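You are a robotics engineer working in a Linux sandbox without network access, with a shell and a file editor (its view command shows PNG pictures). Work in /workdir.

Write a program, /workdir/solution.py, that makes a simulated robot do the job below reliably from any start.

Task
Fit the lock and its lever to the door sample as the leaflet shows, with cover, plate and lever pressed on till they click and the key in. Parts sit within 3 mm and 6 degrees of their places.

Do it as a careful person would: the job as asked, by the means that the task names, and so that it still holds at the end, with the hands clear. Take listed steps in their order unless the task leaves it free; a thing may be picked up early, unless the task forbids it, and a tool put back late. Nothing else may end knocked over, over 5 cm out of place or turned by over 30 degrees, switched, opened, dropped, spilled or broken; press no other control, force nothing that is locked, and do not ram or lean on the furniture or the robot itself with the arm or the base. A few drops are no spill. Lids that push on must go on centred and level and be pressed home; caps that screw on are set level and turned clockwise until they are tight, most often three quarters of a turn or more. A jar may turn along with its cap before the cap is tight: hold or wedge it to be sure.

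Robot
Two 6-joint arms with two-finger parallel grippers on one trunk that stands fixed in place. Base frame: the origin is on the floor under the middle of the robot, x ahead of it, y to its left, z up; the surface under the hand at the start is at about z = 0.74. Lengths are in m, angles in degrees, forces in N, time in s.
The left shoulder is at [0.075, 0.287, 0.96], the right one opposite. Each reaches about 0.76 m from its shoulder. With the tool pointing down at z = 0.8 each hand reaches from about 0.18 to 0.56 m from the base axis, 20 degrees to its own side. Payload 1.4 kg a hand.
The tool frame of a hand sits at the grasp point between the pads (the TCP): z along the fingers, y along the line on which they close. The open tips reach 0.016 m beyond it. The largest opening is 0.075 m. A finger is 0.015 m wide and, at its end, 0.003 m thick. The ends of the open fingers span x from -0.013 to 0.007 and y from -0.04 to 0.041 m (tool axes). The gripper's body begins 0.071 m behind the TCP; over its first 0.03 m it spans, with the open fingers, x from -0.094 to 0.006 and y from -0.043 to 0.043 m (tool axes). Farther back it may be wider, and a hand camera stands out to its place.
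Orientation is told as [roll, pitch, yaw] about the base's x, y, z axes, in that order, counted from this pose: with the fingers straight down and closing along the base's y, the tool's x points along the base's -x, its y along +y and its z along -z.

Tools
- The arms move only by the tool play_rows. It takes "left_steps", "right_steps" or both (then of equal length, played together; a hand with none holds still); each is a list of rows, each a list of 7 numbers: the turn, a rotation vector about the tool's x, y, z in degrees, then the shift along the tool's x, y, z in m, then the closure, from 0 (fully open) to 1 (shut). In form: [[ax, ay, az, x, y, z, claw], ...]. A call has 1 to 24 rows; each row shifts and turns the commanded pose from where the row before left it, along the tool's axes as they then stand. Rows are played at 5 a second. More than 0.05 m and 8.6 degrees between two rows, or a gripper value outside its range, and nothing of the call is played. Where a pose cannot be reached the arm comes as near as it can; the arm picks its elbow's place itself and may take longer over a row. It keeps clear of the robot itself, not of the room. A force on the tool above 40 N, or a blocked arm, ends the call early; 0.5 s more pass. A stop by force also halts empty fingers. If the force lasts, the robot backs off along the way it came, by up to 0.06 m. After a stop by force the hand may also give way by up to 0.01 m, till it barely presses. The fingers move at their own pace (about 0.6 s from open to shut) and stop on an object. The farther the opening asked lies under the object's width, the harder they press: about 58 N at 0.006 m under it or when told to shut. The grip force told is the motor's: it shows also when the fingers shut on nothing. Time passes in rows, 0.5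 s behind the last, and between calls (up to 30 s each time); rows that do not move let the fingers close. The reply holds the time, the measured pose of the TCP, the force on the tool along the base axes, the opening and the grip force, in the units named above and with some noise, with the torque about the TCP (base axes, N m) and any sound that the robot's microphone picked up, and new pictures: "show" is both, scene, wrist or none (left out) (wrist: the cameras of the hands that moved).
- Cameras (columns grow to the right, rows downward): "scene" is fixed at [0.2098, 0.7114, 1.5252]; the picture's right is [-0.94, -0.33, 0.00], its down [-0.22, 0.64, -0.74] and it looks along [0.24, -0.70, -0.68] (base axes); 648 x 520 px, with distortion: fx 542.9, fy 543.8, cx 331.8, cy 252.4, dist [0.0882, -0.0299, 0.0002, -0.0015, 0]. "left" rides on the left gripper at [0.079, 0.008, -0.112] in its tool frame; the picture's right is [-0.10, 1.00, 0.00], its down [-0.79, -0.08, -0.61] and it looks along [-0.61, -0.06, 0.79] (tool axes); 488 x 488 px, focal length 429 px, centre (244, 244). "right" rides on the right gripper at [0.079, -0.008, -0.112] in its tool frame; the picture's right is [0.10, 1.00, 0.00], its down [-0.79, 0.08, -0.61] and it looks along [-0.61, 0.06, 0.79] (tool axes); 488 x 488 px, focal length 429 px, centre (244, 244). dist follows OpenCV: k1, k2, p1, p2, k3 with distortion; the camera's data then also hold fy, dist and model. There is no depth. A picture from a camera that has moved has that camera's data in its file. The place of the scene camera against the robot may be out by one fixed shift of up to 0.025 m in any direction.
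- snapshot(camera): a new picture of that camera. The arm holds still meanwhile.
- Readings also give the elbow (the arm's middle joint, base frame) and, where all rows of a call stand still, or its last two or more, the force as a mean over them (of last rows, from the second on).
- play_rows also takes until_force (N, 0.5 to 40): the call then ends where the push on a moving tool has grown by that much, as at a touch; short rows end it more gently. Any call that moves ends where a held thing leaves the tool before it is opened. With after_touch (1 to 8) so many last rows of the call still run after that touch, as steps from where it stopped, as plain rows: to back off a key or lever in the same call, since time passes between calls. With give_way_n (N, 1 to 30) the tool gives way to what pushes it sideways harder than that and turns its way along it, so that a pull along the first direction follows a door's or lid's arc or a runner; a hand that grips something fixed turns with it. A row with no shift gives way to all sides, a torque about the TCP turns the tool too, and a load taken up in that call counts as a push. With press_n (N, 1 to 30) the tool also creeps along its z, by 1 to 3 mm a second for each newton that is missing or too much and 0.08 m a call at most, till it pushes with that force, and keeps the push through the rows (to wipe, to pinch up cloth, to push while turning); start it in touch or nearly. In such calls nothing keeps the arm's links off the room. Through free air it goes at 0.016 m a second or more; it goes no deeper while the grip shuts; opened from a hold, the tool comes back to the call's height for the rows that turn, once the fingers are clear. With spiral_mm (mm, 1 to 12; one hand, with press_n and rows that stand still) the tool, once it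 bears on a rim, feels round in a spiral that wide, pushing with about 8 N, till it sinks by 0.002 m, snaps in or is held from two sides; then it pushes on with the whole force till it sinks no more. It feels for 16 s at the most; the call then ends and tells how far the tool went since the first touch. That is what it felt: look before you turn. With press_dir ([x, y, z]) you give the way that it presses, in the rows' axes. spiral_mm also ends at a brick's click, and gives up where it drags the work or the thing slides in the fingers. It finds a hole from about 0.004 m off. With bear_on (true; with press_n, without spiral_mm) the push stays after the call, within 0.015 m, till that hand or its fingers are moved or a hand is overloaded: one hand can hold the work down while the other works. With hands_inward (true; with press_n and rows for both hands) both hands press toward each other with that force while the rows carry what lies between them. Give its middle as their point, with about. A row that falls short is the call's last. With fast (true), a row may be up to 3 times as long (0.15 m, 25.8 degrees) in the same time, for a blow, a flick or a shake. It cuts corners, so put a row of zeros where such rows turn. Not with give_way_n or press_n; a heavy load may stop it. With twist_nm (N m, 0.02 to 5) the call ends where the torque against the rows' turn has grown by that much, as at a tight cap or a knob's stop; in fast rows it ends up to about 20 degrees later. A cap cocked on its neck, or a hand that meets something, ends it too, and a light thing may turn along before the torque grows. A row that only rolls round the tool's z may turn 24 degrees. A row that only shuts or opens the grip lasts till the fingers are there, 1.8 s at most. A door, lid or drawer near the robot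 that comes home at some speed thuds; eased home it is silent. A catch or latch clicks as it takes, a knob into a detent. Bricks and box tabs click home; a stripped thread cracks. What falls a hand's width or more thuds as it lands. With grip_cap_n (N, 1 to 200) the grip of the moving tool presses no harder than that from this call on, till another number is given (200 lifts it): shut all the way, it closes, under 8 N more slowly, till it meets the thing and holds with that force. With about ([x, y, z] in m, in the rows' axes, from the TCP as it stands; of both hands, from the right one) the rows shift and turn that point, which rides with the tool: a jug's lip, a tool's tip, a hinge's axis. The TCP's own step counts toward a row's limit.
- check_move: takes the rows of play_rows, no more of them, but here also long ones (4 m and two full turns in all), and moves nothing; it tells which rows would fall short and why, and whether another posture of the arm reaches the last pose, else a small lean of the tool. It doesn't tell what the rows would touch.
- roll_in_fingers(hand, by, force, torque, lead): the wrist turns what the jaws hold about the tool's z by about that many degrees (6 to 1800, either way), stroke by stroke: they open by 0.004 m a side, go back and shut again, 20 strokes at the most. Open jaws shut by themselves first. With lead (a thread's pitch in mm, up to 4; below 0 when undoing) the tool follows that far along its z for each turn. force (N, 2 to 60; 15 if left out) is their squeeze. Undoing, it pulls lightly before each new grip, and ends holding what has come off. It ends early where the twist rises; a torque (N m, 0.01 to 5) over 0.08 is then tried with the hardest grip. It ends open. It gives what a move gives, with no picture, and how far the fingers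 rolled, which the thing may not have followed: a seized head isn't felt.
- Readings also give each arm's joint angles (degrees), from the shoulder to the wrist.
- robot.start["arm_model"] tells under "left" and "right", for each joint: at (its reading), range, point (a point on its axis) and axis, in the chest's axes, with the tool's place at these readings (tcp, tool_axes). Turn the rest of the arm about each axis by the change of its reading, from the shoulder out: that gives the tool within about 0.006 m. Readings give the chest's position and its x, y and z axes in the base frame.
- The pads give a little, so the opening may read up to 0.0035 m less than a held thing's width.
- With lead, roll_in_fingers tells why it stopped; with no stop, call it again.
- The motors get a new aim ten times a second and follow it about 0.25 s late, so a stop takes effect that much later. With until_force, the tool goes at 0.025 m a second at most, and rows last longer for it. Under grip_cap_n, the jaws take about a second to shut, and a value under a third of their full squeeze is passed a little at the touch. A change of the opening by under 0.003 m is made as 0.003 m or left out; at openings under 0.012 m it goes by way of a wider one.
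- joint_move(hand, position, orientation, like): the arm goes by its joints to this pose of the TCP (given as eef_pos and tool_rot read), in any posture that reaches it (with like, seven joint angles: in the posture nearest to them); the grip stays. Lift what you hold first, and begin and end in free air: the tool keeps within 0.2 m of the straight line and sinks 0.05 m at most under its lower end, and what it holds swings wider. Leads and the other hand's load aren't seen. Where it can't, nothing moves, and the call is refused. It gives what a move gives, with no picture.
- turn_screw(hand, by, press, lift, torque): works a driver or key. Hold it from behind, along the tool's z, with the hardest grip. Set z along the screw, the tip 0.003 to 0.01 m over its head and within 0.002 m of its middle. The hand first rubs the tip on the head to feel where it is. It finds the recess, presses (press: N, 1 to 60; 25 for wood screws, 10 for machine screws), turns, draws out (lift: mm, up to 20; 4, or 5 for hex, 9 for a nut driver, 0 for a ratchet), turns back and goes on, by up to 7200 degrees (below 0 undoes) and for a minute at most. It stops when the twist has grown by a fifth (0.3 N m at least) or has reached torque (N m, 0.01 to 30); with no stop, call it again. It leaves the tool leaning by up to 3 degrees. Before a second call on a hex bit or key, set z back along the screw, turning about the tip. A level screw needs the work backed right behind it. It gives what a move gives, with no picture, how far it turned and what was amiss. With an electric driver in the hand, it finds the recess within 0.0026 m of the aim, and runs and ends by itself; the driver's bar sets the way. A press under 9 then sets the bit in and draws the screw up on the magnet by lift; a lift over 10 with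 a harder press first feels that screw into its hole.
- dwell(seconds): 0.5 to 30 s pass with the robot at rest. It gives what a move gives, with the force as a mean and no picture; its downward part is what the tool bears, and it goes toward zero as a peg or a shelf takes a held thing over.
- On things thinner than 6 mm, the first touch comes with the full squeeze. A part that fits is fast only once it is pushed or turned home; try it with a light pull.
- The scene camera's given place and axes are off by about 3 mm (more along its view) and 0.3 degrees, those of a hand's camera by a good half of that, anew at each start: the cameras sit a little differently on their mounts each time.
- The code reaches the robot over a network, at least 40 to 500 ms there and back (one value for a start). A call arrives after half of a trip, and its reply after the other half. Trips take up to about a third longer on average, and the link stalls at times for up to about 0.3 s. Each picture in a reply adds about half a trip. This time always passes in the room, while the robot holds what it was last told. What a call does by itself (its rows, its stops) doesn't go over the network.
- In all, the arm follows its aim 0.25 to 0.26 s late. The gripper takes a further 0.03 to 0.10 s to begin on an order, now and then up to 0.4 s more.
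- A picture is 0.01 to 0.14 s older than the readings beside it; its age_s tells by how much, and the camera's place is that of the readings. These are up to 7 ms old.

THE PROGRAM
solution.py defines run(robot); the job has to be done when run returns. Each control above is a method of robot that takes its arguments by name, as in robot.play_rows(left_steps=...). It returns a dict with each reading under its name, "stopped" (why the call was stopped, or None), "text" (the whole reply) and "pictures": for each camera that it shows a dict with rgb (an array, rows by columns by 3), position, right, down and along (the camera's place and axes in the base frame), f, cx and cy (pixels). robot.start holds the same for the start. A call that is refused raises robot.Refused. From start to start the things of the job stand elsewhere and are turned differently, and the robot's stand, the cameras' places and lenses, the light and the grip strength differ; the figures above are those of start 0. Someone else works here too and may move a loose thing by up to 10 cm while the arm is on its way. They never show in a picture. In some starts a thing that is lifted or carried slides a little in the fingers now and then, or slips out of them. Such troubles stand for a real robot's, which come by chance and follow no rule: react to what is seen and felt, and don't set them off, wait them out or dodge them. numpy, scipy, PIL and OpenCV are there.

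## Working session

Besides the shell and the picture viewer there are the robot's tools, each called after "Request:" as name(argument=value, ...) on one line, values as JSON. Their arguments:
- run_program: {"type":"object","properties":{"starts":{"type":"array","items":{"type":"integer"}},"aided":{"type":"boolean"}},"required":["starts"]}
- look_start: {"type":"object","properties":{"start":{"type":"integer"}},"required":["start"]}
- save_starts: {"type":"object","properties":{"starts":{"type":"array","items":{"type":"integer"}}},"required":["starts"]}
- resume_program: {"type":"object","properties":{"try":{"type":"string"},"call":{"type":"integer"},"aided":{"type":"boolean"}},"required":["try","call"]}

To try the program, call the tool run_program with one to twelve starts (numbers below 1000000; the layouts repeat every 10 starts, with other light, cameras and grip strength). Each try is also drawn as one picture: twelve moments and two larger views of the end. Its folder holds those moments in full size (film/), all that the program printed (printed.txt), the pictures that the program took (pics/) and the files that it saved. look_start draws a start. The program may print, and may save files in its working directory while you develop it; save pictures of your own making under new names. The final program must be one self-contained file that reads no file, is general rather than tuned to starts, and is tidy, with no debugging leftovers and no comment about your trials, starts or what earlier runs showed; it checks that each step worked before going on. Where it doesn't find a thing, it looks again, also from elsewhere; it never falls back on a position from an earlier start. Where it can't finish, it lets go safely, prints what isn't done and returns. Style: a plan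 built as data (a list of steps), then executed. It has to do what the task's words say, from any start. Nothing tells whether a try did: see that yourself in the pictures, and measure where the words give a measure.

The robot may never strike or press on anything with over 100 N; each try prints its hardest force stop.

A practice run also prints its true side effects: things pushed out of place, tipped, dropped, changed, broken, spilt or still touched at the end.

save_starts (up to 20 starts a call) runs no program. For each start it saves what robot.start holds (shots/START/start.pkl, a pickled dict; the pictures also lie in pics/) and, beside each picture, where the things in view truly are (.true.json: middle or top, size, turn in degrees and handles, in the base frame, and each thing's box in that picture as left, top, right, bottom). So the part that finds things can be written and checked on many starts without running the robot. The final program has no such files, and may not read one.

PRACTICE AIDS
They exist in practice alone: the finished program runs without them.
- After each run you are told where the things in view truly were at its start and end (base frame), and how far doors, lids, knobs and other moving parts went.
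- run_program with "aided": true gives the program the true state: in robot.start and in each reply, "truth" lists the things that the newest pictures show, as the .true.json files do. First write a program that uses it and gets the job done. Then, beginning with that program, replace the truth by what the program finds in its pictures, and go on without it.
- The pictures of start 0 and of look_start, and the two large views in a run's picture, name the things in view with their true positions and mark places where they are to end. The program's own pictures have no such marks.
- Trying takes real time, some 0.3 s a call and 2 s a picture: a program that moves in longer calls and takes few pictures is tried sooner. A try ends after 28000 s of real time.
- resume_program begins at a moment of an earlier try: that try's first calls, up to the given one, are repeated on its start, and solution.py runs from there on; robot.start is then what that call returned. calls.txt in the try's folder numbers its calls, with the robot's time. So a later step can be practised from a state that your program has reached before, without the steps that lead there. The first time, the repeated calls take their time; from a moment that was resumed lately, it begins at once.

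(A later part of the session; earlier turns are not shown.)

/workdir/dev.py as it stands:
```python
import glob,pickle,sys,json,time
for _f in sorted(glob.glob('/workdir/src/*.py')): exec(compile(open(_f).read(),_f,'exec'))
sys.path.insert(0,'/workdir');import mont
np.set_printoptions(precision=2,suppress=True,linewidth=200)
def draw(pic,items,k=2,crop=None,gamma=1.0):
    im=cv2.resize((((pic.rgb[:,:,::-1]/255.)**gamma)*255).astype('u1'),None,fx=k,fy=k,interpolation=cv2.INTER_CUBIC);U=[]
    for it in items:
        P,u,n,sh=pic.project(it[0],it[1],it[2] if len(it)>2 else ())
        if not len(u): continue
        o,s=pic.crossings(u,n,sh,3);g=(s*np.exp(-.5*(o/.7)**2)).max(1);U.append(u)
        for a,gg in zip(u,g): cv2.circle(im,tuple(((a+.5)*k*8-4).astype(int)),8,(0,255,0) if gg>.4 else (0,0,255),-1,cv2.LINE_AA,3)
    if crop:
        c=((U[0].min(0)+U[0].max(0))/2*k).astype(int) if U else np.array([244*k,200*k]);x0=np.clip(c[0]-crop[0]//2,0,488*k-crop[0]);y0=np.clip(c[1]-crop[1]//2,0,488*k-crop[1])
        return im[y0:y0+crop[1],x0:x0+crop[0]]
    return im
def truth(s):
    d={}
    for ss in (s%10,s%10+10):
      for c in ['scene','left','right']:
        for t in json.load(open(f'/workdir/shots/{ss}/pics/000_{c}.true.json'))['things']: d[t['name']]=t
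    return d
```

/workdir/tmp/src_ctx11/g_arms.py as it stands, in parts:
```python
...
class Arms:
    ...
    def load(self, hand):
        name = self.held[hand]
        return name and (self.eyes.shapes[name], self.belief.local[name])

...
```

```bash
cd /workdir && cat src/h_search_fallen.py src/i_search.py
```

```text
# ---------------------------------------------------------------- parts that have fallen

class Pinch:
    """A place at which the fingers can close on a part that lies anyhow. Lengths are in millimetres."""

    PAD = np.array([(x, 0, z) for z in np.arange(-10, 16, 0.5) for x in np.arange(7, -5 - 0.84 * (15.5 - z), -0.5)])

    def __init__(self, middle, across, width, cost=0.0, slack=14, depths=(8, 6, 4.5, 3.5, 2.5, 1.8, 1), way=None):
        self.middle, self.across, self.width = np.array(middle, float), across, width
        self.cost, self.slack, self.depths, self.way = cost, slack, depths, way

    def grips(self, place, relief):
        """Yields grips for the part at a place on the table, each as deep as what lies below allows."""
        down = -place[2, :3]
        way = down - self.across * (down @ self.across) if self.way is None else self.way * (self.way @ down)
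        if way @ down < 0.67:
            return
        way = unit(way)
        tips = np.vstack([hand_shape(width * MM).cloud for width in (self.width, self.width + self.slack)])
        for across, lean in product((self.across, -self.across), range(-30, 51, 10)):
            axes = np.c_[np.cross(across, way), across, way] @ turn(Y, -lean)
            behind = np.max(self.PAD @ (way @ axes)) - self.PAD @ (way @ axes)
            for depth in self.depths:
                tool = pose((self.middle - axes @ self.PAD[np.abs(behind - depth) < 0.4].mean(0)) * MM, axes)
                if relief.drop(carry(place @ tool, tips)) > 0.0006:
                    cost = self.cost + 0.08 * abs(lean - 5) + 15 * np.sqrt(1.001 - way @ down) + 8 / depth
                    yield Grip(tool, self.width, self.slack, cost, way, touch=depth < 3)
                    break


def pinches_round(middle, axis, width, **options):
    """Pinches from all sides on a round bar or disc."""
    return [Pinch(middle, turn(axis, angle) @ Y, width, **options) for angle in range(0, 180, 15)]


class Stray:
    """A part as it may lie after a fall.

    It tends to lie with one of the directions `downs` below. Its `twins` are turns after which it looks
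    nearly the same, and after a `reversal` it is the same. `tint` tells for its `probes` whether they
    are steel (0), brass (1), red (2) or dull steel (3).
    """

    def __init__(self, shape, downs, twins, pinches, tint=lambda points: 0, probes=None, reversal=np.eye(4)):
        self.shape, self.downs, self.twins, self.pinches, self.reversal = shape.unshaded(), downs, twins, pinches, reversal
        self.probes = np.array(probes) * MM if probes else shape.core(28)
        self.tints = tint(self.probes / MM) + np.zeros(len(self.probes), int)


def flips(centre, axes=(X, Y, Z)):
    return [about(centre, turn(axis, 180)) for axis in axes]


def spins(centre, angles):
    return [flip @ about(centre, turn(Z, angle)) for flip in (np.eye(4), *flips(centre, [Y])) for angle in angles][1:]


def strays():
    keyhole = dict(slack=6, depths=(5.5, 4, 2.5), way=Z)
    cup = pinches_round((0, 0, -4.45), Z, 54, slack=20)
    return {
        "lock": Stray(lock_shape(), [(0.03, 0, -1), (0.03, 0, 1)], flips((-13.65, -30, 0)),
                      [Pinch((15.05, -83, 0), X, 19.3, **keyhole), Pinch((-30.2, -83, 0), X, 49.6, 2, **keyhole)]
                      + [Pinch((x, y, 0), Z, 14) for x, y in ((5, -30), (-15, -90), (-15, 30))],
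                      probes=list(product(np.linspace(-47, 20, 4), np.linspace(-107, 47, 7), [0]))),
        "cylinder": Stray(cylinder_shape(), [(1, -0.165, 0), (-1, -0.165, 0), -Z, Z], flips((0, -8, -33.3)),
                          [Pinch((0, y, z), across, width, 0.1 * (-z - 42)) for z in (-42, -52, -60)
                           for y, across, width in ((0, X, 17), (-8, Y, 33))], lambda points: 1),
        "spindle": Stray(spindle_shape(), [X, -Z], [flat(0, 0, 0, 30), flat(0, 0, 0, 60)],
                         [Pinch((0, 0, z), across, 8, 0.08 * (-z - 48)) for z in (-48, -62, -78) for across in (X, Y)],
                         lambda points: 3, reversal=about((0, 0, -46), turn(X, 180))),
        "rose": Stray(rose_shape(), [Z, (0, 0.37, -1), -Z], spins((0, 0, -3.9), range(0, 180, 20)),
                      pinches_round((0, 0, -3.9), Z, 50, slack=20)),
        "cover": Stray(cover_shape(), [Z, -Z], flips((0, 0, -4.45), [Y]), cup),
        "plate": Stray(plate_shape(), [Z, -Z], spins((0, 0, -4.45), range(0, 360, 30)), cup),
        "lever": Stray(lever_shape(), [Y, -Y, -Z], [],
                       [pinch for x in (50, 70, 95) for pinch in pinches_round((x, 0, 50.4), X, 19, cost=0.1 * (x - 50))]
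                       + pinches_round((0, 0, 10), Z, 19, cost=6)),
        "key": Stray(key_shape(), [X, -Z], [],
                     [Pinch((0, 0, -14), Y, 24.9), Pinch((0, 0, -27), Y, 14), Pinch((0, 0, -41), Y, 8.6)],
                     lambda points: 2 * (points[:, 2] > -24)),
    }


class Relief:
    """The height of the known things over the table, on a grid."""

    CELL = 0.003

    def __init__(self, eyes, without=()):
        self.corner = np.array([BENCH[0], BENCH[2]])
        xs, ys = np.arange(*BENCH[:2], self.CELL), np.arange(*BENCH[2:], self.CELL)
        self.points = np.stack(np.meshgrid(xs, ys, [0.0], indexing="ij"), -1)[:, :, 0]
        for name in [name for name in eyes.shapes if name not in without and eyes.belief.parent[name] != "room"]:
            shape, place = eyes.shapes[name], eyes.belief.between("table", name)[0]
            cloud = carry(place, shape.cloud)
            (i0, j0), (i1, j1) = self.cells(cloud.min(0)), np.add(self.cells(cloud.max(0)), 1)
            patch = self.points[i0:i1, j0:j1]
            for planes in shape.solids:
                slopes = planes[:, :3] @ place[2, :3] + 1e-9
                heights = -(carry(inv(place), patch * (1, 1, 0)) @ planes[:, :3].T + planes[:, 3]) / slopes
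                top, bottom = heights[..., slopes > 0].min(-1), heights[..., slopes < 0].max(-1)
                patch[..., 2] = np.maximum(patch[..., 2], np.where(top > bottom, top, 0))
        self.heights = cv2.erode(self.points[..., 2], np.ones((2, 2)))

    def cells(self, points):
        cells = np.clip(np.round((points[..., :2] - self.corner) / self.CELL), 0, np.subtract(self.points.shape[:2], 1))
        return tuple(np.moveaxis(cells.astype(int), -1, 0))

    def drop(self, points):
        """How far a thing, given by points on it, can sink till it rests; also for many at once."""
        return (points[..., 2] - self.heights[self.cells(points)]).min(-1)


class Sighting:
    """A pose on the table, the fits in the single pictures that bear it out, and its height over what lies below."""

    def __init__(self, place, fits=(), afloat=0.0, proof=1.0):
        self.place, self.fits, self.afloat, self.proof, self.home = place, fits, afloat, proof, None
        self.quality = sum(fit.count * fit.quality for fit in fits) / max(sum(fit.count for fit in fits), 1)
        self.clear = sum(fit.good(0.52, 45) for fit in fits)
        self.merit = sum(fit.count * (fit.quality - 0.4) for fit in fits) * (0.7 + 0.3 * np.clip(proof, -1, 1))
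        self.merit -= 3000 * max(abs(afloat) - 0.002, 0)

    def promising(self):
        return self.merit > 15 and self.quality > 0.44

    def convincing(self):
        return self.quality >= 0.55 and self.clear >= 3 and abs(self.afloat) < 0.005 and self.proof > 0.5


class Hunt:
    """Works out from several pictures how a part lies, whichever way that is.

    Poses are drawn at random, let down on what lies below and judged by the colours that they cover.
    The best ones, and their twins, are then fitted to the pictures' edges. Light things may have been
    knocked away by the part, so poses are also let down as if those were not there.
    """

    LIGHT = ("rest", "cylinder", "plate", "cover")
    FARTHEST = 0.68

    def __init__(self, eyes, name, stray):
        self.eyes, self.name, self.stray, self.shape, self.views = eyes, name, stray, stray.shape, []
        self.probes, self.tints, self.hull = stray.probes, stray.tints, spaced(self.shape.cloud, 70)
        self.random = np.random.default_rng(0)

    def add(self, picture):
        table = self.eyes.belief.between(picture.camera, "table")[0]
        blockers = self.eyes.blockers(picture, self.name)
        free = picture.open_pixels([(shape, place, 0.001) for shape, place, _ in blockers if shape.radius < 0.09])
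        free, window = free[..., None].astype(np.float32), (2 * min(int(self.shape.radius / MM), 60),) * 2
        around = cv2.blur(picture.tints * free, window) / (cv2.blur(free, window)[..., None] + 0.01)
        stains = cv2.GaussianBlur((picture.tints - 0.6 * around - 0.25) * free, (0, 0), 2.5)
        stains[[0, -1]], stains[:, [0, -1]] = 0, 0
        self.views.append((picture, table, blockers, stains))
        loose = [name for name in self.LIGHT if self.eyes.belief.parent.get(name) == "table"]
        self.reliefs = Relief(self.eyes), Relief(self.eyes, loose)

    def colouring(self, points, tints):
        """How well the latest pictures show these tints at these points."""
        total = 0
        for picture, table, _, stains in self.views[-5:]:
            whole = np.clip(picture.pixels(carry(table, points)) + 0.5, 0, picture.size - 1).astype(np.int32)
            total = total + stains[whole[..., 1], whole[..., 0], tints]
        return total

    def let_down(self, places, turns, bare):
        """Lets many poses down onto the one relief or the other and gives their scores."""
        hulls = self.hull @ turns.transpose(0, 2, 1) + places[:, None]
        for relief, chosen in zip(self.reliefs, (~bare, bare)):
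            places[chosen, 2] -= relief.drop(hulls[chosen])
        probes = self.probes @ turns.transpose(0, 2, 1) + places[:, None]
        return self.colouring(probes, self.tints).mean(1) - (probes[..., 0].mean(1) > self.FARTHEST)

    def guesses(self, centre, scatter=0.1, count=30000, chains=240):
        """A few unlike poses round a point whose colours agree with the pictures."""
        random, spots = self.random, self.reliefs[0].points[::2, ::2].reshape(-1, 3)
        seen = np.max([self.colouring(spots + height * Z, self.tints[0]) for height in (0.004, 0.015, 0.03)], 0)
        odds = np.maximum(seen * (spots[:, 0] < self.FARTHEST), 0.01) ** 2 * np.exp(-0.5 * (((spots - centre)[:, :2] / scatter) ** 2).sum(1))
        lying = Rotation.concatenate([lying_on(down) for down in self.stray.downs])
        tilts = random.normal(size=(count, 3)) * random.choice([0, 0, 0.15, 0.35, 0.9], (count, 1))
        turns = Rotation.from_rotvec(tilts) * Rotation.from_rotvec(random.uniform(0, 2 * np.pi, (count, 1)) * Z)
        turns = turns * lying[random.integers(len(lying), size=count)]
        anchors, bare = random.choice(self.probes[self.tints == self.tints[0]], count), random.random(count) < 0.3
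        middles = random.choice(spots, count, p=odds / odds.sum()) + turns.apply(self.shape.middle - anchors)
        places = middles - turns.apply(self.shape.middle)
        scores = self.let_down(places, turns.as_matrix(), bare)
        best = np.argsort(-scores)[:chains]
        for size in (1, 0.7, 0.5, 0.3, 0.2):
            pick = np.repeat(best, 30)
            jolts = random.normal(size=(len(pick), 6)) * size * (np.arange(len(pick)) % 30 > 0)[:, None]
            turns = Rotation.from_rotvec(jolts[:, 3:] * (0.5, 0.5, 1) * 0.008 / self.shape.radius) * turns[pick]
            middles, bare = middles[pick] + 0.005 * jolts[:, :3], bare[pick]
            places = middles - turns.apply(self.shape.middle)
            scores = self.let_down(places, turns.as_matrix(), bare)
            best = np.arange(chains) * 30 + scores.reshape(chains, 30).argmax(1)
        found = []
        for k in sorted(best, key=lambda k: -scores[k]):
            place = pose(places[k], turns[k].as_matrix())
            if len(found) < 8 and all(self.unlike(place, other) > 0.002 for other in found):
                found.append(place)
        return found

    def unlike(self, first, second):
        """How far two poses of the part are from filling the same room."""
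        return self.shape.distances(carry(inv(second) @ first, self.probes)).max()

    def keyway(self, place):
        """How far the pictures bear out that the cylinder has its dark keyway at its top and not at its foot."""
        slot = [(x, y, 0) for y in (-3, 0, 3) for x in np.arange(-3, 3.1, 0.5)]
        points = np.array(slot + [(x, y, 0) for x in (-5.5, 5.5) for y in (-3, 0, 3)] + [(0, -12, 0), (0, -18, 0)]) * MM
        total = 0.0
        for (picture, table, blockers, _), (end, sign) in product(self.views, ((0 * Z, 1), (-0.0666 * Z, -1))):
            seen = carry(table @ place, points + end)
            facing = sign * unit(inv(table @ place)[:3, 3] - end)[2]
            if facing > 0.25 and picture.unblocked(seen, blockers).all():
                light = picture.at(picture.smooth[..., :2].sum(2), picture.pixels(seen))
                contrast = 1 - light[:len(slot)].reshape(3, -1).min(1).mean() / (np.median(light[len(slot):]) + 1)
                total += sign * facing * np.clip(contrast / 0.15 - 1, -1, 1)
        return total

    def examine(self, place, shift_mm, sunk=False):
        """Fits a pose to the edges of all pictures at once, moving its outline by about so many millimetres."""
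        slopes = adjoint(pose(self.shape.middle))
        arms = np.linalg.norm((self.shape.high - self.shape.low) * (1 - np.eye(3)), axis=1) / 2
        cov = slopes @ spread(shift_mm, np.degrees(shift_mm * MM / arms)) @ slopes.T
        views = [(view, view[0].project(self.shape, view[1] @ place, view[2])) for view in self.views]
        views = [(*view[:3], edges) for view, edges in views if len(edges[0]) > 25][-6:]
        if not views:
            return Sighting(place)
        place = place @ likely_moves([(picture, table @ place, edges) for picture, table, _, edges in views], cov)[0]
        stiffness, near = np.linalg.inv(cov), np.linalg.inv(cov * (1.5 / shift_mm) ** 2)
        for _ in range(2):
            fits, information, pull = [], stiffness, 0
            for picture, table, blockers, _ in views:
                fit = refine(picture, self.shape, table @ place, table @ place, near, blockers, 5)
                temper = np.linalg.inv(np.eye(6) + fit.information @ spread(1, 0.3)) * fit.quality ** 2
                information = information + temper @ fit.information
                pull = pull + temper @ (fit.pull + fit.information @ six_of(inv(table @ place) @ fit.place))
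                fits.append(fit)
            place = place @ nudge(np.linalg.solve(information, pull))
        afloat = 0.0 if sunk else min((relief.drop(carry(place, self.shape.cloud)) for relief in self.reliefs), key=abs)
        return Sighting(place, fits, afloat, self.keyway(place) if self.name == "cylinder" else 1.0)

    def best(self, guesses, homes=()):
        """The best sighting that comes of some guesses, and of homes: poses in the holes of other things."""
        found = sorted((self.examine(place, 4) for place in guesses), key=lambda sighting: -sighting.merit)
        found += [self.examine(first.place @ twin, 2) for first in found[:2] for twin in (np.eye(4), *self.stray.twins)]
        for parent, local in homes:
            place = self.eyes.belief.between("table", parent)[0] @ local
            sighting = self.examine(place, 1.5, sunk=True)
            if self.unlike(sighting.place, place) < 0.002:
                sighting.home, sighting.merit = (parent, local), 1.1 * sighting.merit
                found.append(sighting)
        return max(found, key=lambda sighting: sighting.merit)


# ---------------------------------------------------------------- looking

class Lookout:
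    """Takes the cameras to where they see what is wanted."""

    SURVEY = [(0.33, -35, 0.33, 20), (0.42, -33, 0.26, 24), (0.33, 8, 0.33, 20), (0.2, 10, 0.27, 3), (0.2, -40, 0.27, 3)]
    SPOTS = np.array(list(product(np.arange(0.23, 0.72, 0.08), np.arange(-0.52, 0.53, 0.08), [TABLE + 0.02])))

    def __init__(self, arms):
        self.arms, self.eyes, self.belief = arms, arms.eyes, arms.belief
        self.calibrated, self.strayed = set(), set()
        self.seen = np.zeros(len(self.SPOTS))

    def landmarks(self, picture):
        for name in ("door", "holder"):
            if name in self.eyes.shapes:
                self.eyes.see(picture, name, quality=0.5, count=45)

    def look(self, hand, *names, **options):
        """Takes a picture and fits the landmarks and the named things. Gives the last one's fit."""
        picture = self.arms.picture(hand)
        self.landmarks(picture)
        return [None, *[self.eyes.see(picture, name, **options) for name in names]][-1]

    def confirm(self, hand, name):
        """Looks whether a thing is where it is believed to be. One on the table may have shifted or be turned."""
        picture = self.arms.picture(hand)
        self.landmarks(picture)
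        fit = self.eyes.see(picture, name, (spread(0.5, 0.3), spread(2, 1.5)), 0.4)
        doubtful = not fit or fit.quality < (0.66 if name == "cylinder" else 0.5)
        if doubtful and self.belief.parent[name] == "table" and name not in self.strayed:
            x, y = self.belief.local[name][:2, 3]
            if self.spot(picture, name, (x - 0.12, x + 0.12, y - 0.12, y + 0.12), fit.quality + 0.05 if fit else 0):
                return
        if not fit:
            raise Missing("the %s is not where it was" % name)

    def calibrate(self, picture):
        """Ties an arm's errors to the door sample by a first sight of it."""
        self.eyes.see_fingers(picture)
        fits = self.eyes.candidates(picture, "door", (0.4, 0.72, -0.2, 0.2))
        if not fits or not self.eyes.convincing("door", fits[0]):
            return
        if "door" in self.eyes.shapes:
            self.belief.learn(picture.camera, "door", fits[0].place, fits[0].information, fits[0].pull)
        else:
            self.eyes.settle(picture, "door", fits[0])
            self.eyes.add("stand", stand_shape(), "door", np.eye(4), spread(0, 0))
        self.calibrated.add(picture.hand)

    def spot(self, picture, name, area=BENCH, quality=0.0):
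        """Searches a picture for a thing that rests on the table and enters it if it is there."""
        if name == "cover" and "holder" not in self.eyes.shapes:
            return False
        blockers = [(shape, place, 0.008) for shape, place, _ in self.eyes.blockers(picture, name)]
        fits = [fit for fit in self.eyes.candidates(picture, name, area) if self.eyes.convincing(name, fit)
                and fit.quality > quality and (name != "cover" or picture.unblocked(fit.place[None, :3, 3], blockers)[0])]
        note(picture, name, fits[0] if fits else Fit(np.eye(4)), -1)
        if not fits:
            return False
        self.eyes.settle(picture, name, fits[0])
        if name == "lock":
            self.eyes.add("rest", rest_shape(), "table", self.belief.local[name], spread(0, 0))
        if name == "holder":
            for key, (shape, place, droop) in ON_HOLDER.items():
                if self.belief.parent.get(key, "holder") == "holder":
                    self.eyes.add(key, shape(), "holder", pose(np.array(place) * MM, turn(Y, droop)), spread(0.6, 1.5))
        return True

    def view_from(self, hand, view):
        self.arms.park(partner(hand))
        self.arms.claw[hand] = 0.0
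        self.arms.travel(hand, view)
        picture = self.arms.picture(hand)
        if hand in self.calibrated:
            self.landmarks(picture)
        else:
            self.calibrate(picture)
        return picture

    def scan(self, hand, view, names, area=BENCH):
        """Takes a picture from a viewpoint and searches it for those of the things that are not yet found."""
        view = self.arms.within_reach(hand, view)
        if not self.arms.admits(hand, view):
            return
        picture = self.view_from(hand, view)
        self.seen += self.sights(hand, view, self.SPOTS)
        for name in names if hand in self.calibrated else ():
            if name not in self.eyes.shapes:
                self.spot(picture, name, area)
            elif name != "holder":
                self.eyes.see(picture, name, quality=0.55, count=self.eyes.kinds[name].least[1])

    def round_views(self):
        """Yields views of the whole bench: fixed ones, then such of the spots seen least, and all that once more."""
        for attempt in range(2):
            yield from ((hand, self.arms.polar(hand, *view)) for hand in HANDS[::-1] for view in self.SURVEY)
            for _ in range(14):
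                least = np.argmin(self.seen + 0.5 * np.linalg.norm(self.SPOTS[:, :2] - (0.4, 0), axis=1))
                self.seen[least] += 0.3
                yield from islice(self.viewpoints(self.SPOTS[least], 0.06), attempt, attempt + 1)

    def survey(self, names):
        """Looks round with both hands till all these things are found."""
        for hand, view in self.round_views():
            self.scan(hand, view, names)
            if len(self.calibrated) == 2 and all(name in self.eyes.shapes for name in names):
                return
        missing = [name for name in ("door", *names) if name not in self.eyes.shapes]
        if missing or len(self.calibrated) < 2:
            raise Hopeless("could not find the " + ", ".join(missing or ["door"]))

    def sights(self, hand, tool, points):
        """How well the hand's camera would see each of these points from a pose of the tool."""
        mount = self.belief.local[hand + " camera"]
        seen, eye = carry(inv(tool @ mount), points), (tool @ mount)[:3, 3]
        free = (np.abs(seen[:, :2]).max(1) < 0.48 * seen[:, 2]) & (seen[:, 2] > 0.1)
        free &= ~finger_shape(Arms.OPEN).hides(carry(inv(tool), points), mount[:3, 3], 0.006)
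        for shape, place in self.arms.obstacles(hand):
            free &= ~shape.hides(carry(inv(place), points), carry(inv(place), eye))
        return free * np.minimum(0.3 / np.linalg.norm(seen, axis=1), 1) ** 3

    def viewpoints(self, target, scatter):
        """Yields hands and poses from which the cameras see the region round a point, from ever other sides."""
        views = []
        for hand in HANDS:
            mount = self.belief.local[hand + " camera"]
            bearing = np.degrees(np.arctan2(*(target - self.arms.chains[hand].base)[1::-1]))
            for swing, lean, distance in product(range(-60, 61, 30), range(-15, 46, 15), (0.25, 0.32, 0.42)):
                axes = downward(bearing + swing, lean)
                tool = pose(target - axes @ carry(mount, distance * unit((0, -0.2, 1))), axes)
                if self.arms.margin(hand, tool) > 5 and tool[2, 3] > TABLE + 0.125:
                    views.append((hand, tool, unit((tool @ mount)[:3, 3] - target)))
        points = target + np.random.default_rng(0).normal(size=(60, 3)) * (scatter, scatter, 0)
        sights = np.array([self.sights(hand, tool, points) for hand, tool, _ in views]).reshape(-1, len(points))
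        unseen, fresh = np.ones(len(points)), np.array([side[2] for _, _, side in views])
        while (sights @ unseen * fresh).any():
            best = np.argmax(sights @ unseen * fresh)
            hand, tool, side = views[best]
            fresh[best] = 0
            if self.arms.admits(hand, tool, 0.025):
                unseen *= 1 - 0.5 * sights[best]
                fresh *= [1 - 0.8 * max(side @ view[2], 0) ** 8 for view in views]
                yield hand, tool

    def find_again(self, name):
        """Searches round its old place for a thing that may have been set elsewhere. Tells whether it was found."""
        x, y = self.belief.between("table", name)[0][:2, 3]
        for key in [name] + [key for key in ON_HOLDER if self.belief.parent[key] == name]:
            self.eyes.shapes.pop(key, None)
        for hand, view in islice(self.viewpoints(np.array([x, y, TABLE + 0.02]), 0.07), 5):
            self.scan(hand, view, [name], (x - 0.16, x + 0.16, y - 0.16, y + 0.16))
            if name in self.eyes.shapes:
                return True
        return False

    def hunt(self, name, stray, homes):
        """Searches for a part that may lie anyhow: round where it was, at what looks like it, and ever farther off."""
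        table = self.belief.place("table")
        last = target = carry(self.belief.between("table", name)[0], stray.shape.middle) * (1, 1, 0) + 0.02 * Z
        self.eyes.shapes.pop(name, None)
        self.belief.loosen("holder", spread((1.5, 1.5, 0), (0, 0, 1)))
        hunt, views = Hunt(self.eyes, name, stray), self.viewpoints(carry(table, target), 0.05)
        seen, leads, kept = np.zeros(len(self.SPOTS)), [], []
        for count in [3] + [2] * 15:
            for hand, view in islice(views, count):
                picture = self.view_from(hand, view)
                if "rest" in self.eyes.shapes:
                    self.eyes.see(picture, "rest", (spread(0.5, 0.3), spread((8, 8, 0.1), (0.1, 0.1, 5))), 0.58, 80)
                hunt.add(picture)
                seen += self.sights(hand, view, self.SPOTS)
            sighting = hunt.best(hunt.guesses(target) + kept, homes) if hunt.views else Sighting(np.eye(4))
            middle = carry(sighting.place, stray.shape.middle)
            note("HUNT", name, middle / MM, sighting.place[2, :3] * 10, "merit %.0f q %.2f clear %d afloat %.1f proof %.1f" % (sighting.merit, sighting.quality, sighting.clear, sighting.afloat / MM, sighting.proof), sighting.home and sighting.home[0])
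            if sighting.convincing():
                return self.enter(name, stray, sighting)
            if sighting.promising() and sum(np.linalg.norm(middle - lead) < 0.03 for lead in leads) < 3:
                leads.append(middle)
                aim, kept = middle, [sighting.place]
            else:
                least = np.argmin(seen + 4 * np.linalg.norm(self.SPOTS[:, :2] - last[:2], axis=1))
                seen[least] += 0.5
                aim, kept = carry(inv(table), self.SPOTS[least]), []
            if np.linalg.norm(aim - target) > 0.03:
                target, views = aim, self.viewpoints(carry(table, aim), 0.02 if kept else 0.06)
        raise Hopeless("the %s is lost" % name)

    def enter(self, name, stray, sighting):
        """Takes a sighting into the belief. A rest that the part would lie in must have been knocked away."""
        place = shifted(sighting.place, -sighting.afloat * Z)
        if place[:3, 2] @ (0.3, 0, 1) < 0:
            place = place @ stray.reversal
        self.eyes.add(name, stray.shape, *(sighting.home or ("table", place)), spread(1.5, 2))
        self.strayed.add(name)
        if "rest" in self.eyes.shapes and gap(stray.shape, place, self.eyes.shapes["rest"], self.belief.local["rest"]) < -0.004:
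            del self.eyes.shapes["rest"]
```

```bash
cd /workdir && cat tmp/sol_dev.py; cat tmp/drops.py; cat harness.py; cat build.py; cat head.txt; cat tmp/sum.sh; cat resume.txt; cat tmp/ed.py
```

```text
exec(open('/workdir/dev.py').read());exec(open('/workdir/harness.py').read());exec(open('/workdir/tmp/drop.py').read())
exec(open('/workdir/tmp/drops.py').read())
def run(robot):
  job,tag=begin(robot);A=job.arms;B=job.belief
  names=list(job.parts);me=int(os.getcwd().split('_start')[-1]);Dev.drop=dict(DROPS.get(me,{})) if tag is None or globals().get('AGAIN') else {}
  try:
   if tag is None:
    job.survey("holder","lock","cylinder","plate","cover");checkpoint(job,'survey');tag='survey'
   kind,_,name=tag.partition(' ')
   if kind=='held': job.put_in(job.parts[name],Dev.choice);checkpoint(job,name);first=names.index(name)+1
   elif kind=='slip': job.busy=name;job.recover(Setback());first=names.index(name)
   elif kind=='found': first=names.index(name)
   else: first=names.index(tag)+1 if tag in names else 0
   for name in names[first:names.index(LAST.get(me,'key'))+1]:
    job.fit(name);checkpoint(job,name)
   for h in HANDS: A.park(h)
   log('DONE')
  except Setback as e: log('SETBACK',e);job.give_up(robot.Refused)
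  finally: flush_pic()
DROPS={60:dict(spindle=5,key=6),61:dict(rose=6,cylinder=8),62:dict(lock=8,lever=6)}
LAST={72:'cylinder',82:'cylinder',74:'spindle',43:'spindle',46:'spindle'}
# development harness: logging, annotated pictures, checkpoints
import os
np.set_printoptions(precision=2,suppress=True,linewidth=250)
class Dev: job=None;calls=0;last=None;n=0;items=[];t=0
def flush_pic():
    if Dev.last is not None:
        os.makedirs('dbg',exist_ok=True);cv2.imwrite('dbg/%03d.jpg'%Dev.last.n,draw(Dev.last,Dev.items,2,None,0.75),[1,88]);Dev.last=None
def log(*a):
    with open('log.txt','a') as f: print('%5.1f'%Dev.t,*a,file=f)
def note(*w):
    if isinstance(w[0],Picture):
        p,name,fit,s=w;E=Dev.job.eyes
        if Dev.last is not p: flush_pic();Dev.last=p;Dev.items=[]
        if fit.count:
            Dev.items.append((E.shapes.get(name) or E.kinds[name].shape,fit.place,E.blockers(p,name)))
            d=six_of(inv(E.belief.between(p.camera,name)[0])@fit.place)*np.r_[[1e3]*3,[57.3]*3] if s>=0 else ''
            log('  pic',p.n,p.hand[0],name,fit,'s%.0f'%s,np.round(d,1) if s>=0 else 'NEW')
    else: log(*[np.round(x*np.r_[[1e3]*3,[57.3]*3],1) if isinstance(x,np.ndarray) and x.shape==(6,) else np.round(x,1) if isinstance(x,np.ndarray) else x for x in w])
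class Spy:
    def __init__(s,robot): s.r=robot;s.start=robot.start;s.Refused=robot.Refused
    def __getattr__(s,k):
        def call(**kw):
            r=getattr(s.r,k)(**kw);Dev.calls+=1;Dev.t=r.get('time_s',Dev.t)
            extra=[l for l in r['text'].split('\n') if not l.startswith(('stops so far','time_s','left_','right_','chest','left joints','right joints'))]
            opts={a:b for a,b in kw.items() if not a.endswith('_steps') and a not in('camera','press_dir')}
            if k!='snapshot' and (extra or opts or r['stopped']):
                h='left' if 'left_steps' in kw or kw.get('hand')=='left' else 'right'
                log('CALL',Dev.calls,k,opts,'F',r.get(h+'_force'),' | '.join(extra)[:400])
            if k=='snapshot':
                Dev.n+=1;os.makedirs('raw',exist_ok=True)
            return r
        return call
_open=Eyes.open_picture
def _op(self,hand,data):
    p=_open(self,hand,data);p.n=Dev.n
    if Dev.last is not None: flush_pic()
    Dev.last=p;Dev.items=[]
    pickle.dump((hand,data,state(Dev.job)),open('raw/%03d.pkl'%p.n,'wb'))
    return p
Eyes.open_picture=_op
def state(job):
    b=dict(job.belief.__dict__);b.pop('chains')
    plain=lambda o:{k:v for k,v in o.__dict__.items() if k not in('eyes','arms','lookout','belief','parts','robot','chains','kinds','shapes','reply','planner','strays')}
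    return dict(b=b,shapes={k:(v.__dict__) for k,v in job.eyes.shapes.items()} if False else list(job.eyes.shapes),e=plain(job.eyes),a=plain(job.arms),l=plain(job.lookout),j=dict(plain(job),grips={h:g.__dict__ for h,g in job.grips.items()}),start=Dev.start,calls=Dev.calls,n=Dev.n)
def restore(S,robot=None):
    class R: start=S['start']
    job=Fitter(R);job.belief.__dict__.update(S['b']);job.eyes.__dict__.update(S['e']);job.arms.__dict__.update(S['a']);job.lookout.__dict__.update(S['l']);job.__dict__.update(S['j'])
    if isinstance(job.busy,tuple): job.busy=job.busy[1]
    job.grips={h:(lambda g:(g.__dict__.update(d),g)[1])(Grip.__new__(Grip)) for h,d in job.grips.items()}
    if 'platform' not in S['shapes']: job.belief.put('platform','room',np.eye(4),spread(0,0));job.arms.aim={h:job.belief.q[h].copy() for h in HANDS}
    for k in [k for k in S['shapes'] if k!='platform2']: job.eyes.shapes[k]=job.eyes.kinds[k].shape if k in job.eyes.kinds else globals()[k+'_shape']()
    for k in job.eyes.shapes:
        if k in job.parts and (job.belief.parent[k] not in('table','holder') or k in job.lookout.strayed): job.eyes.shapes[k]=job.eyes.shapes[k].unshaded()
    Dev.start=S['start'];Dev.job=job
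    if robot: job.arms.robot=robot;job.arms.absorb(robot.start);Dev.calls=S['calls'];Dev.n=S['n']
    return job
def mark(tag,choice=None): checkpoint(Dev.job,tag,choice)
def checkpoint(job,tag,choice=None):
    job.arms.absorb(job.arms.robot.dwell(seconds=0.5));S=state(job);S['tag']=tag;S['choice']=choice and (choice.hand,[i for i,g in enumerate(job.parts[tag[5:]].grips) if g is choice.grip][0],choice.goal)
    pickle.dump(S,open('ck_%d.pkl'%Dev.calls,'wb'));log('CHECKPOINT',Dev.calls,tag)
def begin(robot):
    spy=Spy(robot)
    if robot.start['time_s']>0:
        me=os.getcwd().split('_start')[-1];f=[l for l in open('/workdir/resume.txt').read().split() if '_start'+me+'/' in l][-1];S=pickle.load(open('/workdir/runs/'+f,'rb'));job=restore(S,spy);c=S.get('choice');Dev.choice=c and Choice(0,c[0],job.parts[S['tag'][5:]].grips[c[1]],c[2]);return job,S['tag']
    Dev.start={k:v for k,v in robot.start.items() if k!='pictures'};Dev.start['pictures']={h:{k:v for k,v in robot.start['pictures'][h].items() if k!='rgb'} for h in HANDS}
    Dev.job=Fitter(spy);return Dev.job,None
import glob,re,ast
s=open('/workdir/head.txt').read()+''.join(open(f).read() for f in sorted(glob.glob('/workdir/src/*.py')))
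s=re.sub(r'\n\ndef (note|mark)\(\*what\):\n    pass\n','',s)
s=re.sub(r'(?m)^ *(note|mark)\(.*\n','',s)
s=re.sub(r' as trouble:\n(?!.*trouble)',':\n',s)
ast.parse(s);open('/workdir/solution.py','w').write(s)
print(len(s.splitlines()),'lines; longest',max(map(len,s.splitlines())))
"""Fits a mortise lock, its cylinder, spindle, rose, cover, keyhole plate, lever and key to a door sample.

The things are found by drawing their shapes onto the hand cameras' pictures. A Kalman filter keeps
their poses together with the arms' errors. The steps of the job are listed in PLAN at the end.
"""

#!/bin/bash
for d in /workdir/runs/$1_start*; do echo "== $(basename $d) $(grep -E 'CHECKPOINT' $d/log.txt | grep -v -e held -e found | awk '{printf "%s:%d ", substr($4,1,3), $1}')"; grep -E "TROUBLE|SETBACK|AGAIN|DROP|blocked|DONE|HUNT|RAKE|excess [1-9]" $d/log.txt | sed 's/  */ /g; s/; the commanded.*//; s/play_rows {} //' | cut -c1-${3:-170} | head -${2:-12}; done
030_start39/ck_234.pkl
030_start37/ck_235.pkl
044_start43/ck_107.pkl
def sub(p,*pairs):
    p='/workdir/src/'+p if '/' not in p else p
    s=open(p).read()
    for a,b in pairs:
        assert s.count(a)==1,(p,a,s.count(a));s=s.replace(a,b)
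    open(p,'w').write(s)
```

```bash
cd /workdir && grep -h -E "leant|out of reach" runs/04*/log.txt | cut -c1-420 | awk 'NR%6==1' | head -12; cat tmp/slide.py; cat tmp/drop.py
```

```text
266.3 CALL 99 play_rows {} F [0.6, 0.9, 0.4] right hand out of reach, approached as far as the arm can: row 19 (row 19: joint 4 at its end (1 is at the shoulder); short by 0.008 m and 2.0 degrees)
111.5 CALL 40 play_rows {} F [-0.4, -0.1, -2.9] left hand out of reach, approached as far as the arm can: row 1 (row 1: the arm would meet the robot's body; short by 0.009 m and 1.0 degrees)
116.8 CALL 46 play_rows {} F [0.4, -0.7, -2.9] left hand out of reach, approached as far as the arm can: row 1 (row 1: the arm would meet the robot's body; short by 0.013 m and 2.0 degrees)
123.8 CALL 54 play_rows {} F [-0.6, 0.1, -1.9] left hand out of reach, approached as far as the arm can: row 3 (row 3: the arm would meet the robot's body; short by 0.004 m and 0.0 degrees)
129.1 CALL 60 play_rows {} F [0.2, 0.7, -1.9] left hand out of reach, approached as far as the arm can: row 1 (row 1: the arm would meet the robot's body; short by 0.01 m and 1.0 degrees)
134.5 CALL 66 play_rows {} F [-0.6, -0.5, -2.6] left hand out of reach, approached as far as the arm can: row 1 (row 1: the arm would meet the robot's body; short by 0.014 m and 3.0 degrees)
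141.4 CALL 74 play_rows {} F [-0.2, -0.2, -2.8] left hand out of reach, approached as far as the arm can: row 1 (row 1: the arm would meet the robot's body; short by 0.007 m and 1.0 degrees)
146.8 CALL 80 play_rows {} F [0.1, -0.5, -2.9] left hand out of reach, approached as far as the arm can: row 1 (row 1: the arm would meet the robot's body; short by 0.012 m and 2.0 degrees)
153.5 CALL 88 play_rows {} F [-0.2, -0.2, -3.2] left hand out of reach, approached as far as the arm can: row 3 (row 3: the arm would meet the robot's body; short by 0.005 m and 0.0 degrees)
158.8 CALL 94 play_rows {} F [-0.7, 0.2, -3.1] left hand out of reach, approached as far as the arm can: row 1 (row 1: the arm would meet the robot's body; short by 0.008 m and 1.0 degrees)
164.3 CALL 100 play_rows {} F [-0.3, -0.2, -3.6] left hand out of reach, approached as far as the arm can: row 1 (row 1: the arm would meet the robot's body; short by 0.014 m and 3.0 degrees)
171.1 CALL 108 play_rows {} F [-0.4, -0.4, -3.4] left hand out of reach, approached as far as the arm can: row 1 (row 1: the arm would meet the robot's body; short by 0.007 m and 1.0 degrees)
exec(open('/workdir/dev.py').read());exec(open('/workdir/harness.py').read())
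note=lambda *a:None
import re
for run in sys.argv[2:]:
  name=sys.argv[1];L=open('runs/%s/log.txt'%run).read()
  for n in sorted({int(m) for m in re.findall(r'pic (\d+) . '+name,L)}):
    hand,data,S=pickle.load(open('runs/%s/raw/%03d.pkl'%(run,n),'rb'));job=restore(S);E=job.eyes;B=job.belief
    if job.arms.held[hand]!=name: continue
    p=_open(E,hand,data);ex,cov=B.expect(p.camera,name);bl=E.blockers(p,name);sh=E.shapes[name]
    f0=fit_near(p,sh,ex,2*cov+job.in_fingers(hand,1.5,2),bl);out=[]
    for s in range(-4,19,2):
        st=f0.place@pose(-s*MM*Z);f=refine(p,sh,st,st,np.linalg.inv(job.in_fingers(hand,.7,1)+spread(.2,.2)),bl,3.)
        out.append('%5.1f'%(f.merit-f0.merit))
    m=max(map(float,out[4:]))
    if m>-1: print(run[-3:],n,f0,' '.join(out))
# dev hook: lets go of a held part at a given row of its next travel
Dev.drop={}
_follow=Arms.follow
def follow(A,hand,path,*a,**k):
    name=A.held[hand]
    if name in Dev.drop and len(path)>8 and sys._getframe(1).f_code.co_name=='travel':
        row=min(Dev.drop.pop(name),len(path)-3);send=A.robot.play_rows;aims=[]
        class R:
            def __getattr__(s,k): return getattr(robot,k)
            def play_rows(s,**kw):
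                rows=[list(r) for r in kw[hand+'_steps']]
                for r in rows[row-1:]: r[6]=max(0,1-(A.width[hand]+.03)/.075)
                r=send(**{hand+'_steps':rows});r['stopped']='the thing left the tool';log('DROP',name,row);return r
        robot=A.robot;A.robot=R()
        try: return _follow(A,hand,path[:row+1],*a,**k)
        finally: A.robot=robot
    return _follow(A,hand,path,*a,**k)
Arms.follow=follow
```

```bash
cd /workdir && grep -h -E "leant|lean" runs/04*/log.txt | cut -c1-420 | awk 'NR%3==1' | head -5; echo; grep -h -o -E "F \[[^]]*\] .*" runs/0[34]*/log.txt | sed -E 's/F \[[^]]*\] //; s/[0-9]+(\.[0-9]+)?/N/g; s/left|right/H/g' | cut -c1-150 | sort | uniq -c | sort -rn | head -30; python - <<'E'
import glob,json
ys={}
for f in glob.glob('/workdir/shots/*/pics/*scene.true.json'):
    d=json.load(open(f))
    L=d if isinstance(d,list) else d.get('things',d)
    for t in L:
        p=t.get('middle') or t.get('top')
        if p: ys.setdefault(t['name'],[]).append(p[:2])
import numpy as np
for k,v in ys.items(): v=np.array(v);print(k,len(v),v.min(0),v.max(0))
E
```

```text
106.0 CALL 34 play_rows {} F [0.1, 0.6, -1.2] left hand out of reach, approached as far as the arm can: row 4 (row 4: the arm would meet the robot's body; short by 0.004 m and 1.0 degrees) | the left forearm leant on something, up to 5 N
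232.7 CALL 156 play_rows {} F [1.1, 3.4, 8.8] the left forearm leant on something, up to 38 N | hardest press of base, trunk or arm so far: 37 N
235.5 CALL 159 play_rows {} F [2.5, 4.1, 11.1] left hand out of reach, approached as far as the arm can: row 1 (row 1: the arm would meet the robot's body; short by 0.007 m and 0.0 degrees) | the left forearm leant on something, up to 40 N | hardest press of base, trunk or arm so far: 42 N
239.0 CALL 163 play_rows {} F [0.2, 0.6, -1.7] left hand out of reach, approached as far as the arm can: row 3 (row 3: the arm would meet the robot's body; short by 0.006 m and 0.0 degrees) | the left forearm leant on something, up to 45 N | hardest press of base, trunk or arm so far: 45 N | stopped in row 3 (left hand): the arm was blocked (forearm on something outside); the commanded pose is now the measured one
244.9 CALL 166 play_rows {} F [4.2, 5.4, 8.2] the left forearm leant on something, up to 40 N | hardest press of base, trunk or arm so far: 46 N

    505 
    221 H hand out of reach, approached as far as the arm can: row N (row N: the arm would meet the robot's body; short by N m and N degrees)
    120 H hand out of reach, approached as far as the arm can: row N (row N: the arm would meet the robot's body; short by N m and N degrees) | the H forearm 
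     68 heard: snap
     51 hardest press of base, trunk or arm so far: N N
     25 H hand out of reach, approached as far as the arm can: row N (row N: the arm can't take that pose from this posture; short by N m and N degrees) | the
     13 N N
      9 stopped in row N (H hand): the held thing H the tool; the commanded pose is now the measured one
      8 the H forearm leant on something, up to N N | hardest press of base, trunk or arm so far: N N
      8 H hand out of reach, approached as far as the arm can: row N (row N: the arm would meet the robot's body; short by N m and N degrees) | hardest press 
      7 heard: thud
      7 H hand out of reach, approached as far as the arm can: row N (row N: joint N at its end (N is at the shoulder); short by N m and N degrees) | the H fo
      6 H hand out of reach, approached as far as the arm can: row N (row N: joint N at its end (N is at the shoulder); short by N m and N degrees)
      5 H hand out of reach, approached as far as the arm can: row N (row N: the arm can't take that pose from this posture; short by N m and N degrees) | har
      5 H hand out of reach, approached as far as the arm can: row N (row N: joint N at its end (N is at the shoulder); short by N m and N degrees) | hardest 
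      4 stopped in row N (H hand): the arm was blocked (hand on something outside); the commanded pose is now the measured one
      3 the H forearm leant on something, up to N N | hardest press of base, trunk or arm so far: N N | stopped in row N (H hand): the arm was blocked (forear
      3 the H forearm leant on something, up to N N
      3 stopped in row N (H hand): the arm was blocked; the commanded pose is now the measured one
      3 heard: thud | stopped in row N (H hand): the held thing H the tool; the commanded pose is now the measured one
      3 heard: snap | stopped in row N (H hand): the arm was blocked; the commanded pose is now the measured one
      2 stopped in row N (H hand): the force on the tool passed its limit at N N (the readings are from after the stop); the commanded pose is now the measure
      1 heard: pop
      1 hardest press of base, trunk or arm so far: N N | stopped in row N (H hand): the held thing H the tool; the commanded pose is now the measured one
```

```bash
cd /workdir && ls shots | head; ls shots/* | head -12; f=$(ls shots/*/pics/*scene*true.json shots/*/*true.json 2>/dev/null | head -1); echo $f; head -c 900 $f
```

```text
0
1
10
11
12
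13
14
15
16
17
shots/0:
pics
start.pkl

shots/1:
pics
start.pkl

shots/10:
pics
start.pkl

shots/0/pics/000_scene.true.json
{"time_s": 0.0, "things": [{"name": "mortise lock", "centre": [0.563, 0.301, 0.771], "size": [0.235, 0.091, 0.02], "yaw": -96.0, "tilt": 0, "foot_top_z": [0.761, 0.781], "box": [143, 334, 258, 459]}, {"name": "lock cylinder", "centre": [0.272, -0.304, 0.774], "size": [0.033, 0.017, 0.068], "yaw": 177.0, "tilt": 0, "foot_top_z": [0.74, 0.808], "box": [439, 188, 459, 217]}, {"name": "square spindle", "centre": [0.561, -0.26, 0.791], "size": [0.008, 0.008, 0.092], "yaw": -92.0, "tilt": 0, "foot_top_z": [0.745, 0.837], "box": [320, 166, 324, 192]}, {"name": "handle rose", "centre": [0.631, -0.277, 0.769], "size": [0.05, 0.05, 0.018], "yaw": -92.0, "tilt": 0, "foot_top_z": [0.76, 0.778], "box": [287, 173, 308, 187]}, {"name": "door key", "centre": [0.558, -0.395, 0.772], "size": [0.025, 0.006, 0.056], "yaw": -92.0, "tilt": 0, "foot_top_z": [0.744, 0.8], "box": [340, 149, 345, 163]}, {"name": 
```

```bash
cd /workdir && python - <<'E'
import glob,json
ys={}
for f in glob.glob('/workdir/shots/*/pics/*scene.true.json'):
    for t in json.load(open(f))['things']:
        p=t.get('centre') or t.get('top')
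        if p: ys.setdefault(t['name'],[]).append(p[:2]+[t.get('foot_top_z',[0,0])[1],t['size'][0]])
import numpy as np
for k,v in ys.items(): v=np.array(v);print(k,len(v),v.min(0),v.max(0))
E
for d in runs/044_start*; do echo $d $(grep -c "out of reach" $d/log.txt); done; for d in runs/04[0-3]_start*; do echo -n "$(basename $d):$(grep -c "out of reach" $d/log.txt) "; done
```

```text
mortise lock 20 [0.456 0.195 0.781 0.235] [0.653 0.307 0.781 0.235]
lock cylinder 20 [ 0.251 -0.51   0.808  0.033] [ 0.672 -0.001  0.808  0.033]
square spindle 20 [ 0.29  -0.382  0.837  0.008] [ 0.561 -0.216  0.837  0.008]
handle rose 20 [ 0.359 -0.374  0.778  0.05 ] [ 0.631 -0.24   0.778  0.05 ]
door key 19 [ 0.354 -0.51   0.8    0.025] [ 0.558 -0.349  0.8    0.025]
rose cover 20 [ 0.338 -0.081  0.749  0.054] [0.571 0.435 0.749 0.054]
keyhole plate 20 [ 0.293 -0.101  0.749  0.054] [0.449 0.243 0.749 0.054]
door lever 20 [ 0.457 -0.485  0.83   0.019] [ 0.674 -0.366  0.83   0.019]
fittings holder 20 [ 0.361 -0.44   0.796  0.2  ] [ 0.599 -0.296  0.796  0.2  ]
drain grate 3 [0.431 0.435 0.763 0.094] [0.481 0.535 0.763 0.094]
grate rest 3 [0.431 0.435 0.758 0.08 ] [0.481 0.535 0.758 0.08 ]
drain frame 3 [0.435 0.565 0.78  0.105] [0.485 0.665 0.78  0.105]
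dip tube 3 [0.535 0.432 0.782 0.055] [0.585 0.532 0.782 0.055]
trap cup 2 [0.542 0.565 0.805 0.055] [0.592 0.615 0.805 0.055]
lock rest 9 [0.466 0.196 0.764 0.18 ] [0.624 0.311 0.764 0.18 ]
hair sieve 1 [0.542 0.597 0.752 0.054] [0.542 0.597 0.752 0.054]
lip seal 1 [0.425 0.737 0.752 0.08 ] [0.425 0.737 0.752 0.08 ]
runs/044_start43 0
runs/044_start46 129
runs/044_start60 0
runs/044_start61 0
runs/044_start62 0
runs/044_start64 0
runs/044_start72 0
runs/044_start74 0
runs/044_start75 0
runs/044_start82 0
040_start60:0 040_start61:0 040_start62:0 040_start63:0 040_start64:0 040_start65:0 040_start66:1 040_start67:0 041_start68: 041_start69: 041_start70: 041_start71: 042_start72:0 042_start73:0 042_start74:0 042_start75:0 042_start76:0 042_start77:0 042_start78:0 042_start79:0 042_start80:0 042_start81:0 042_start82:0 042_start83:0 043_start0:0 grep: runs/041_start68/log.txt: No such file or directory
grep: runs/041_start69/log.txt: No such file or directory
grep: runs/041_start70/log.txt: No such file or directory
grep: runs/041_start71/log.txt: No such file or directory
```

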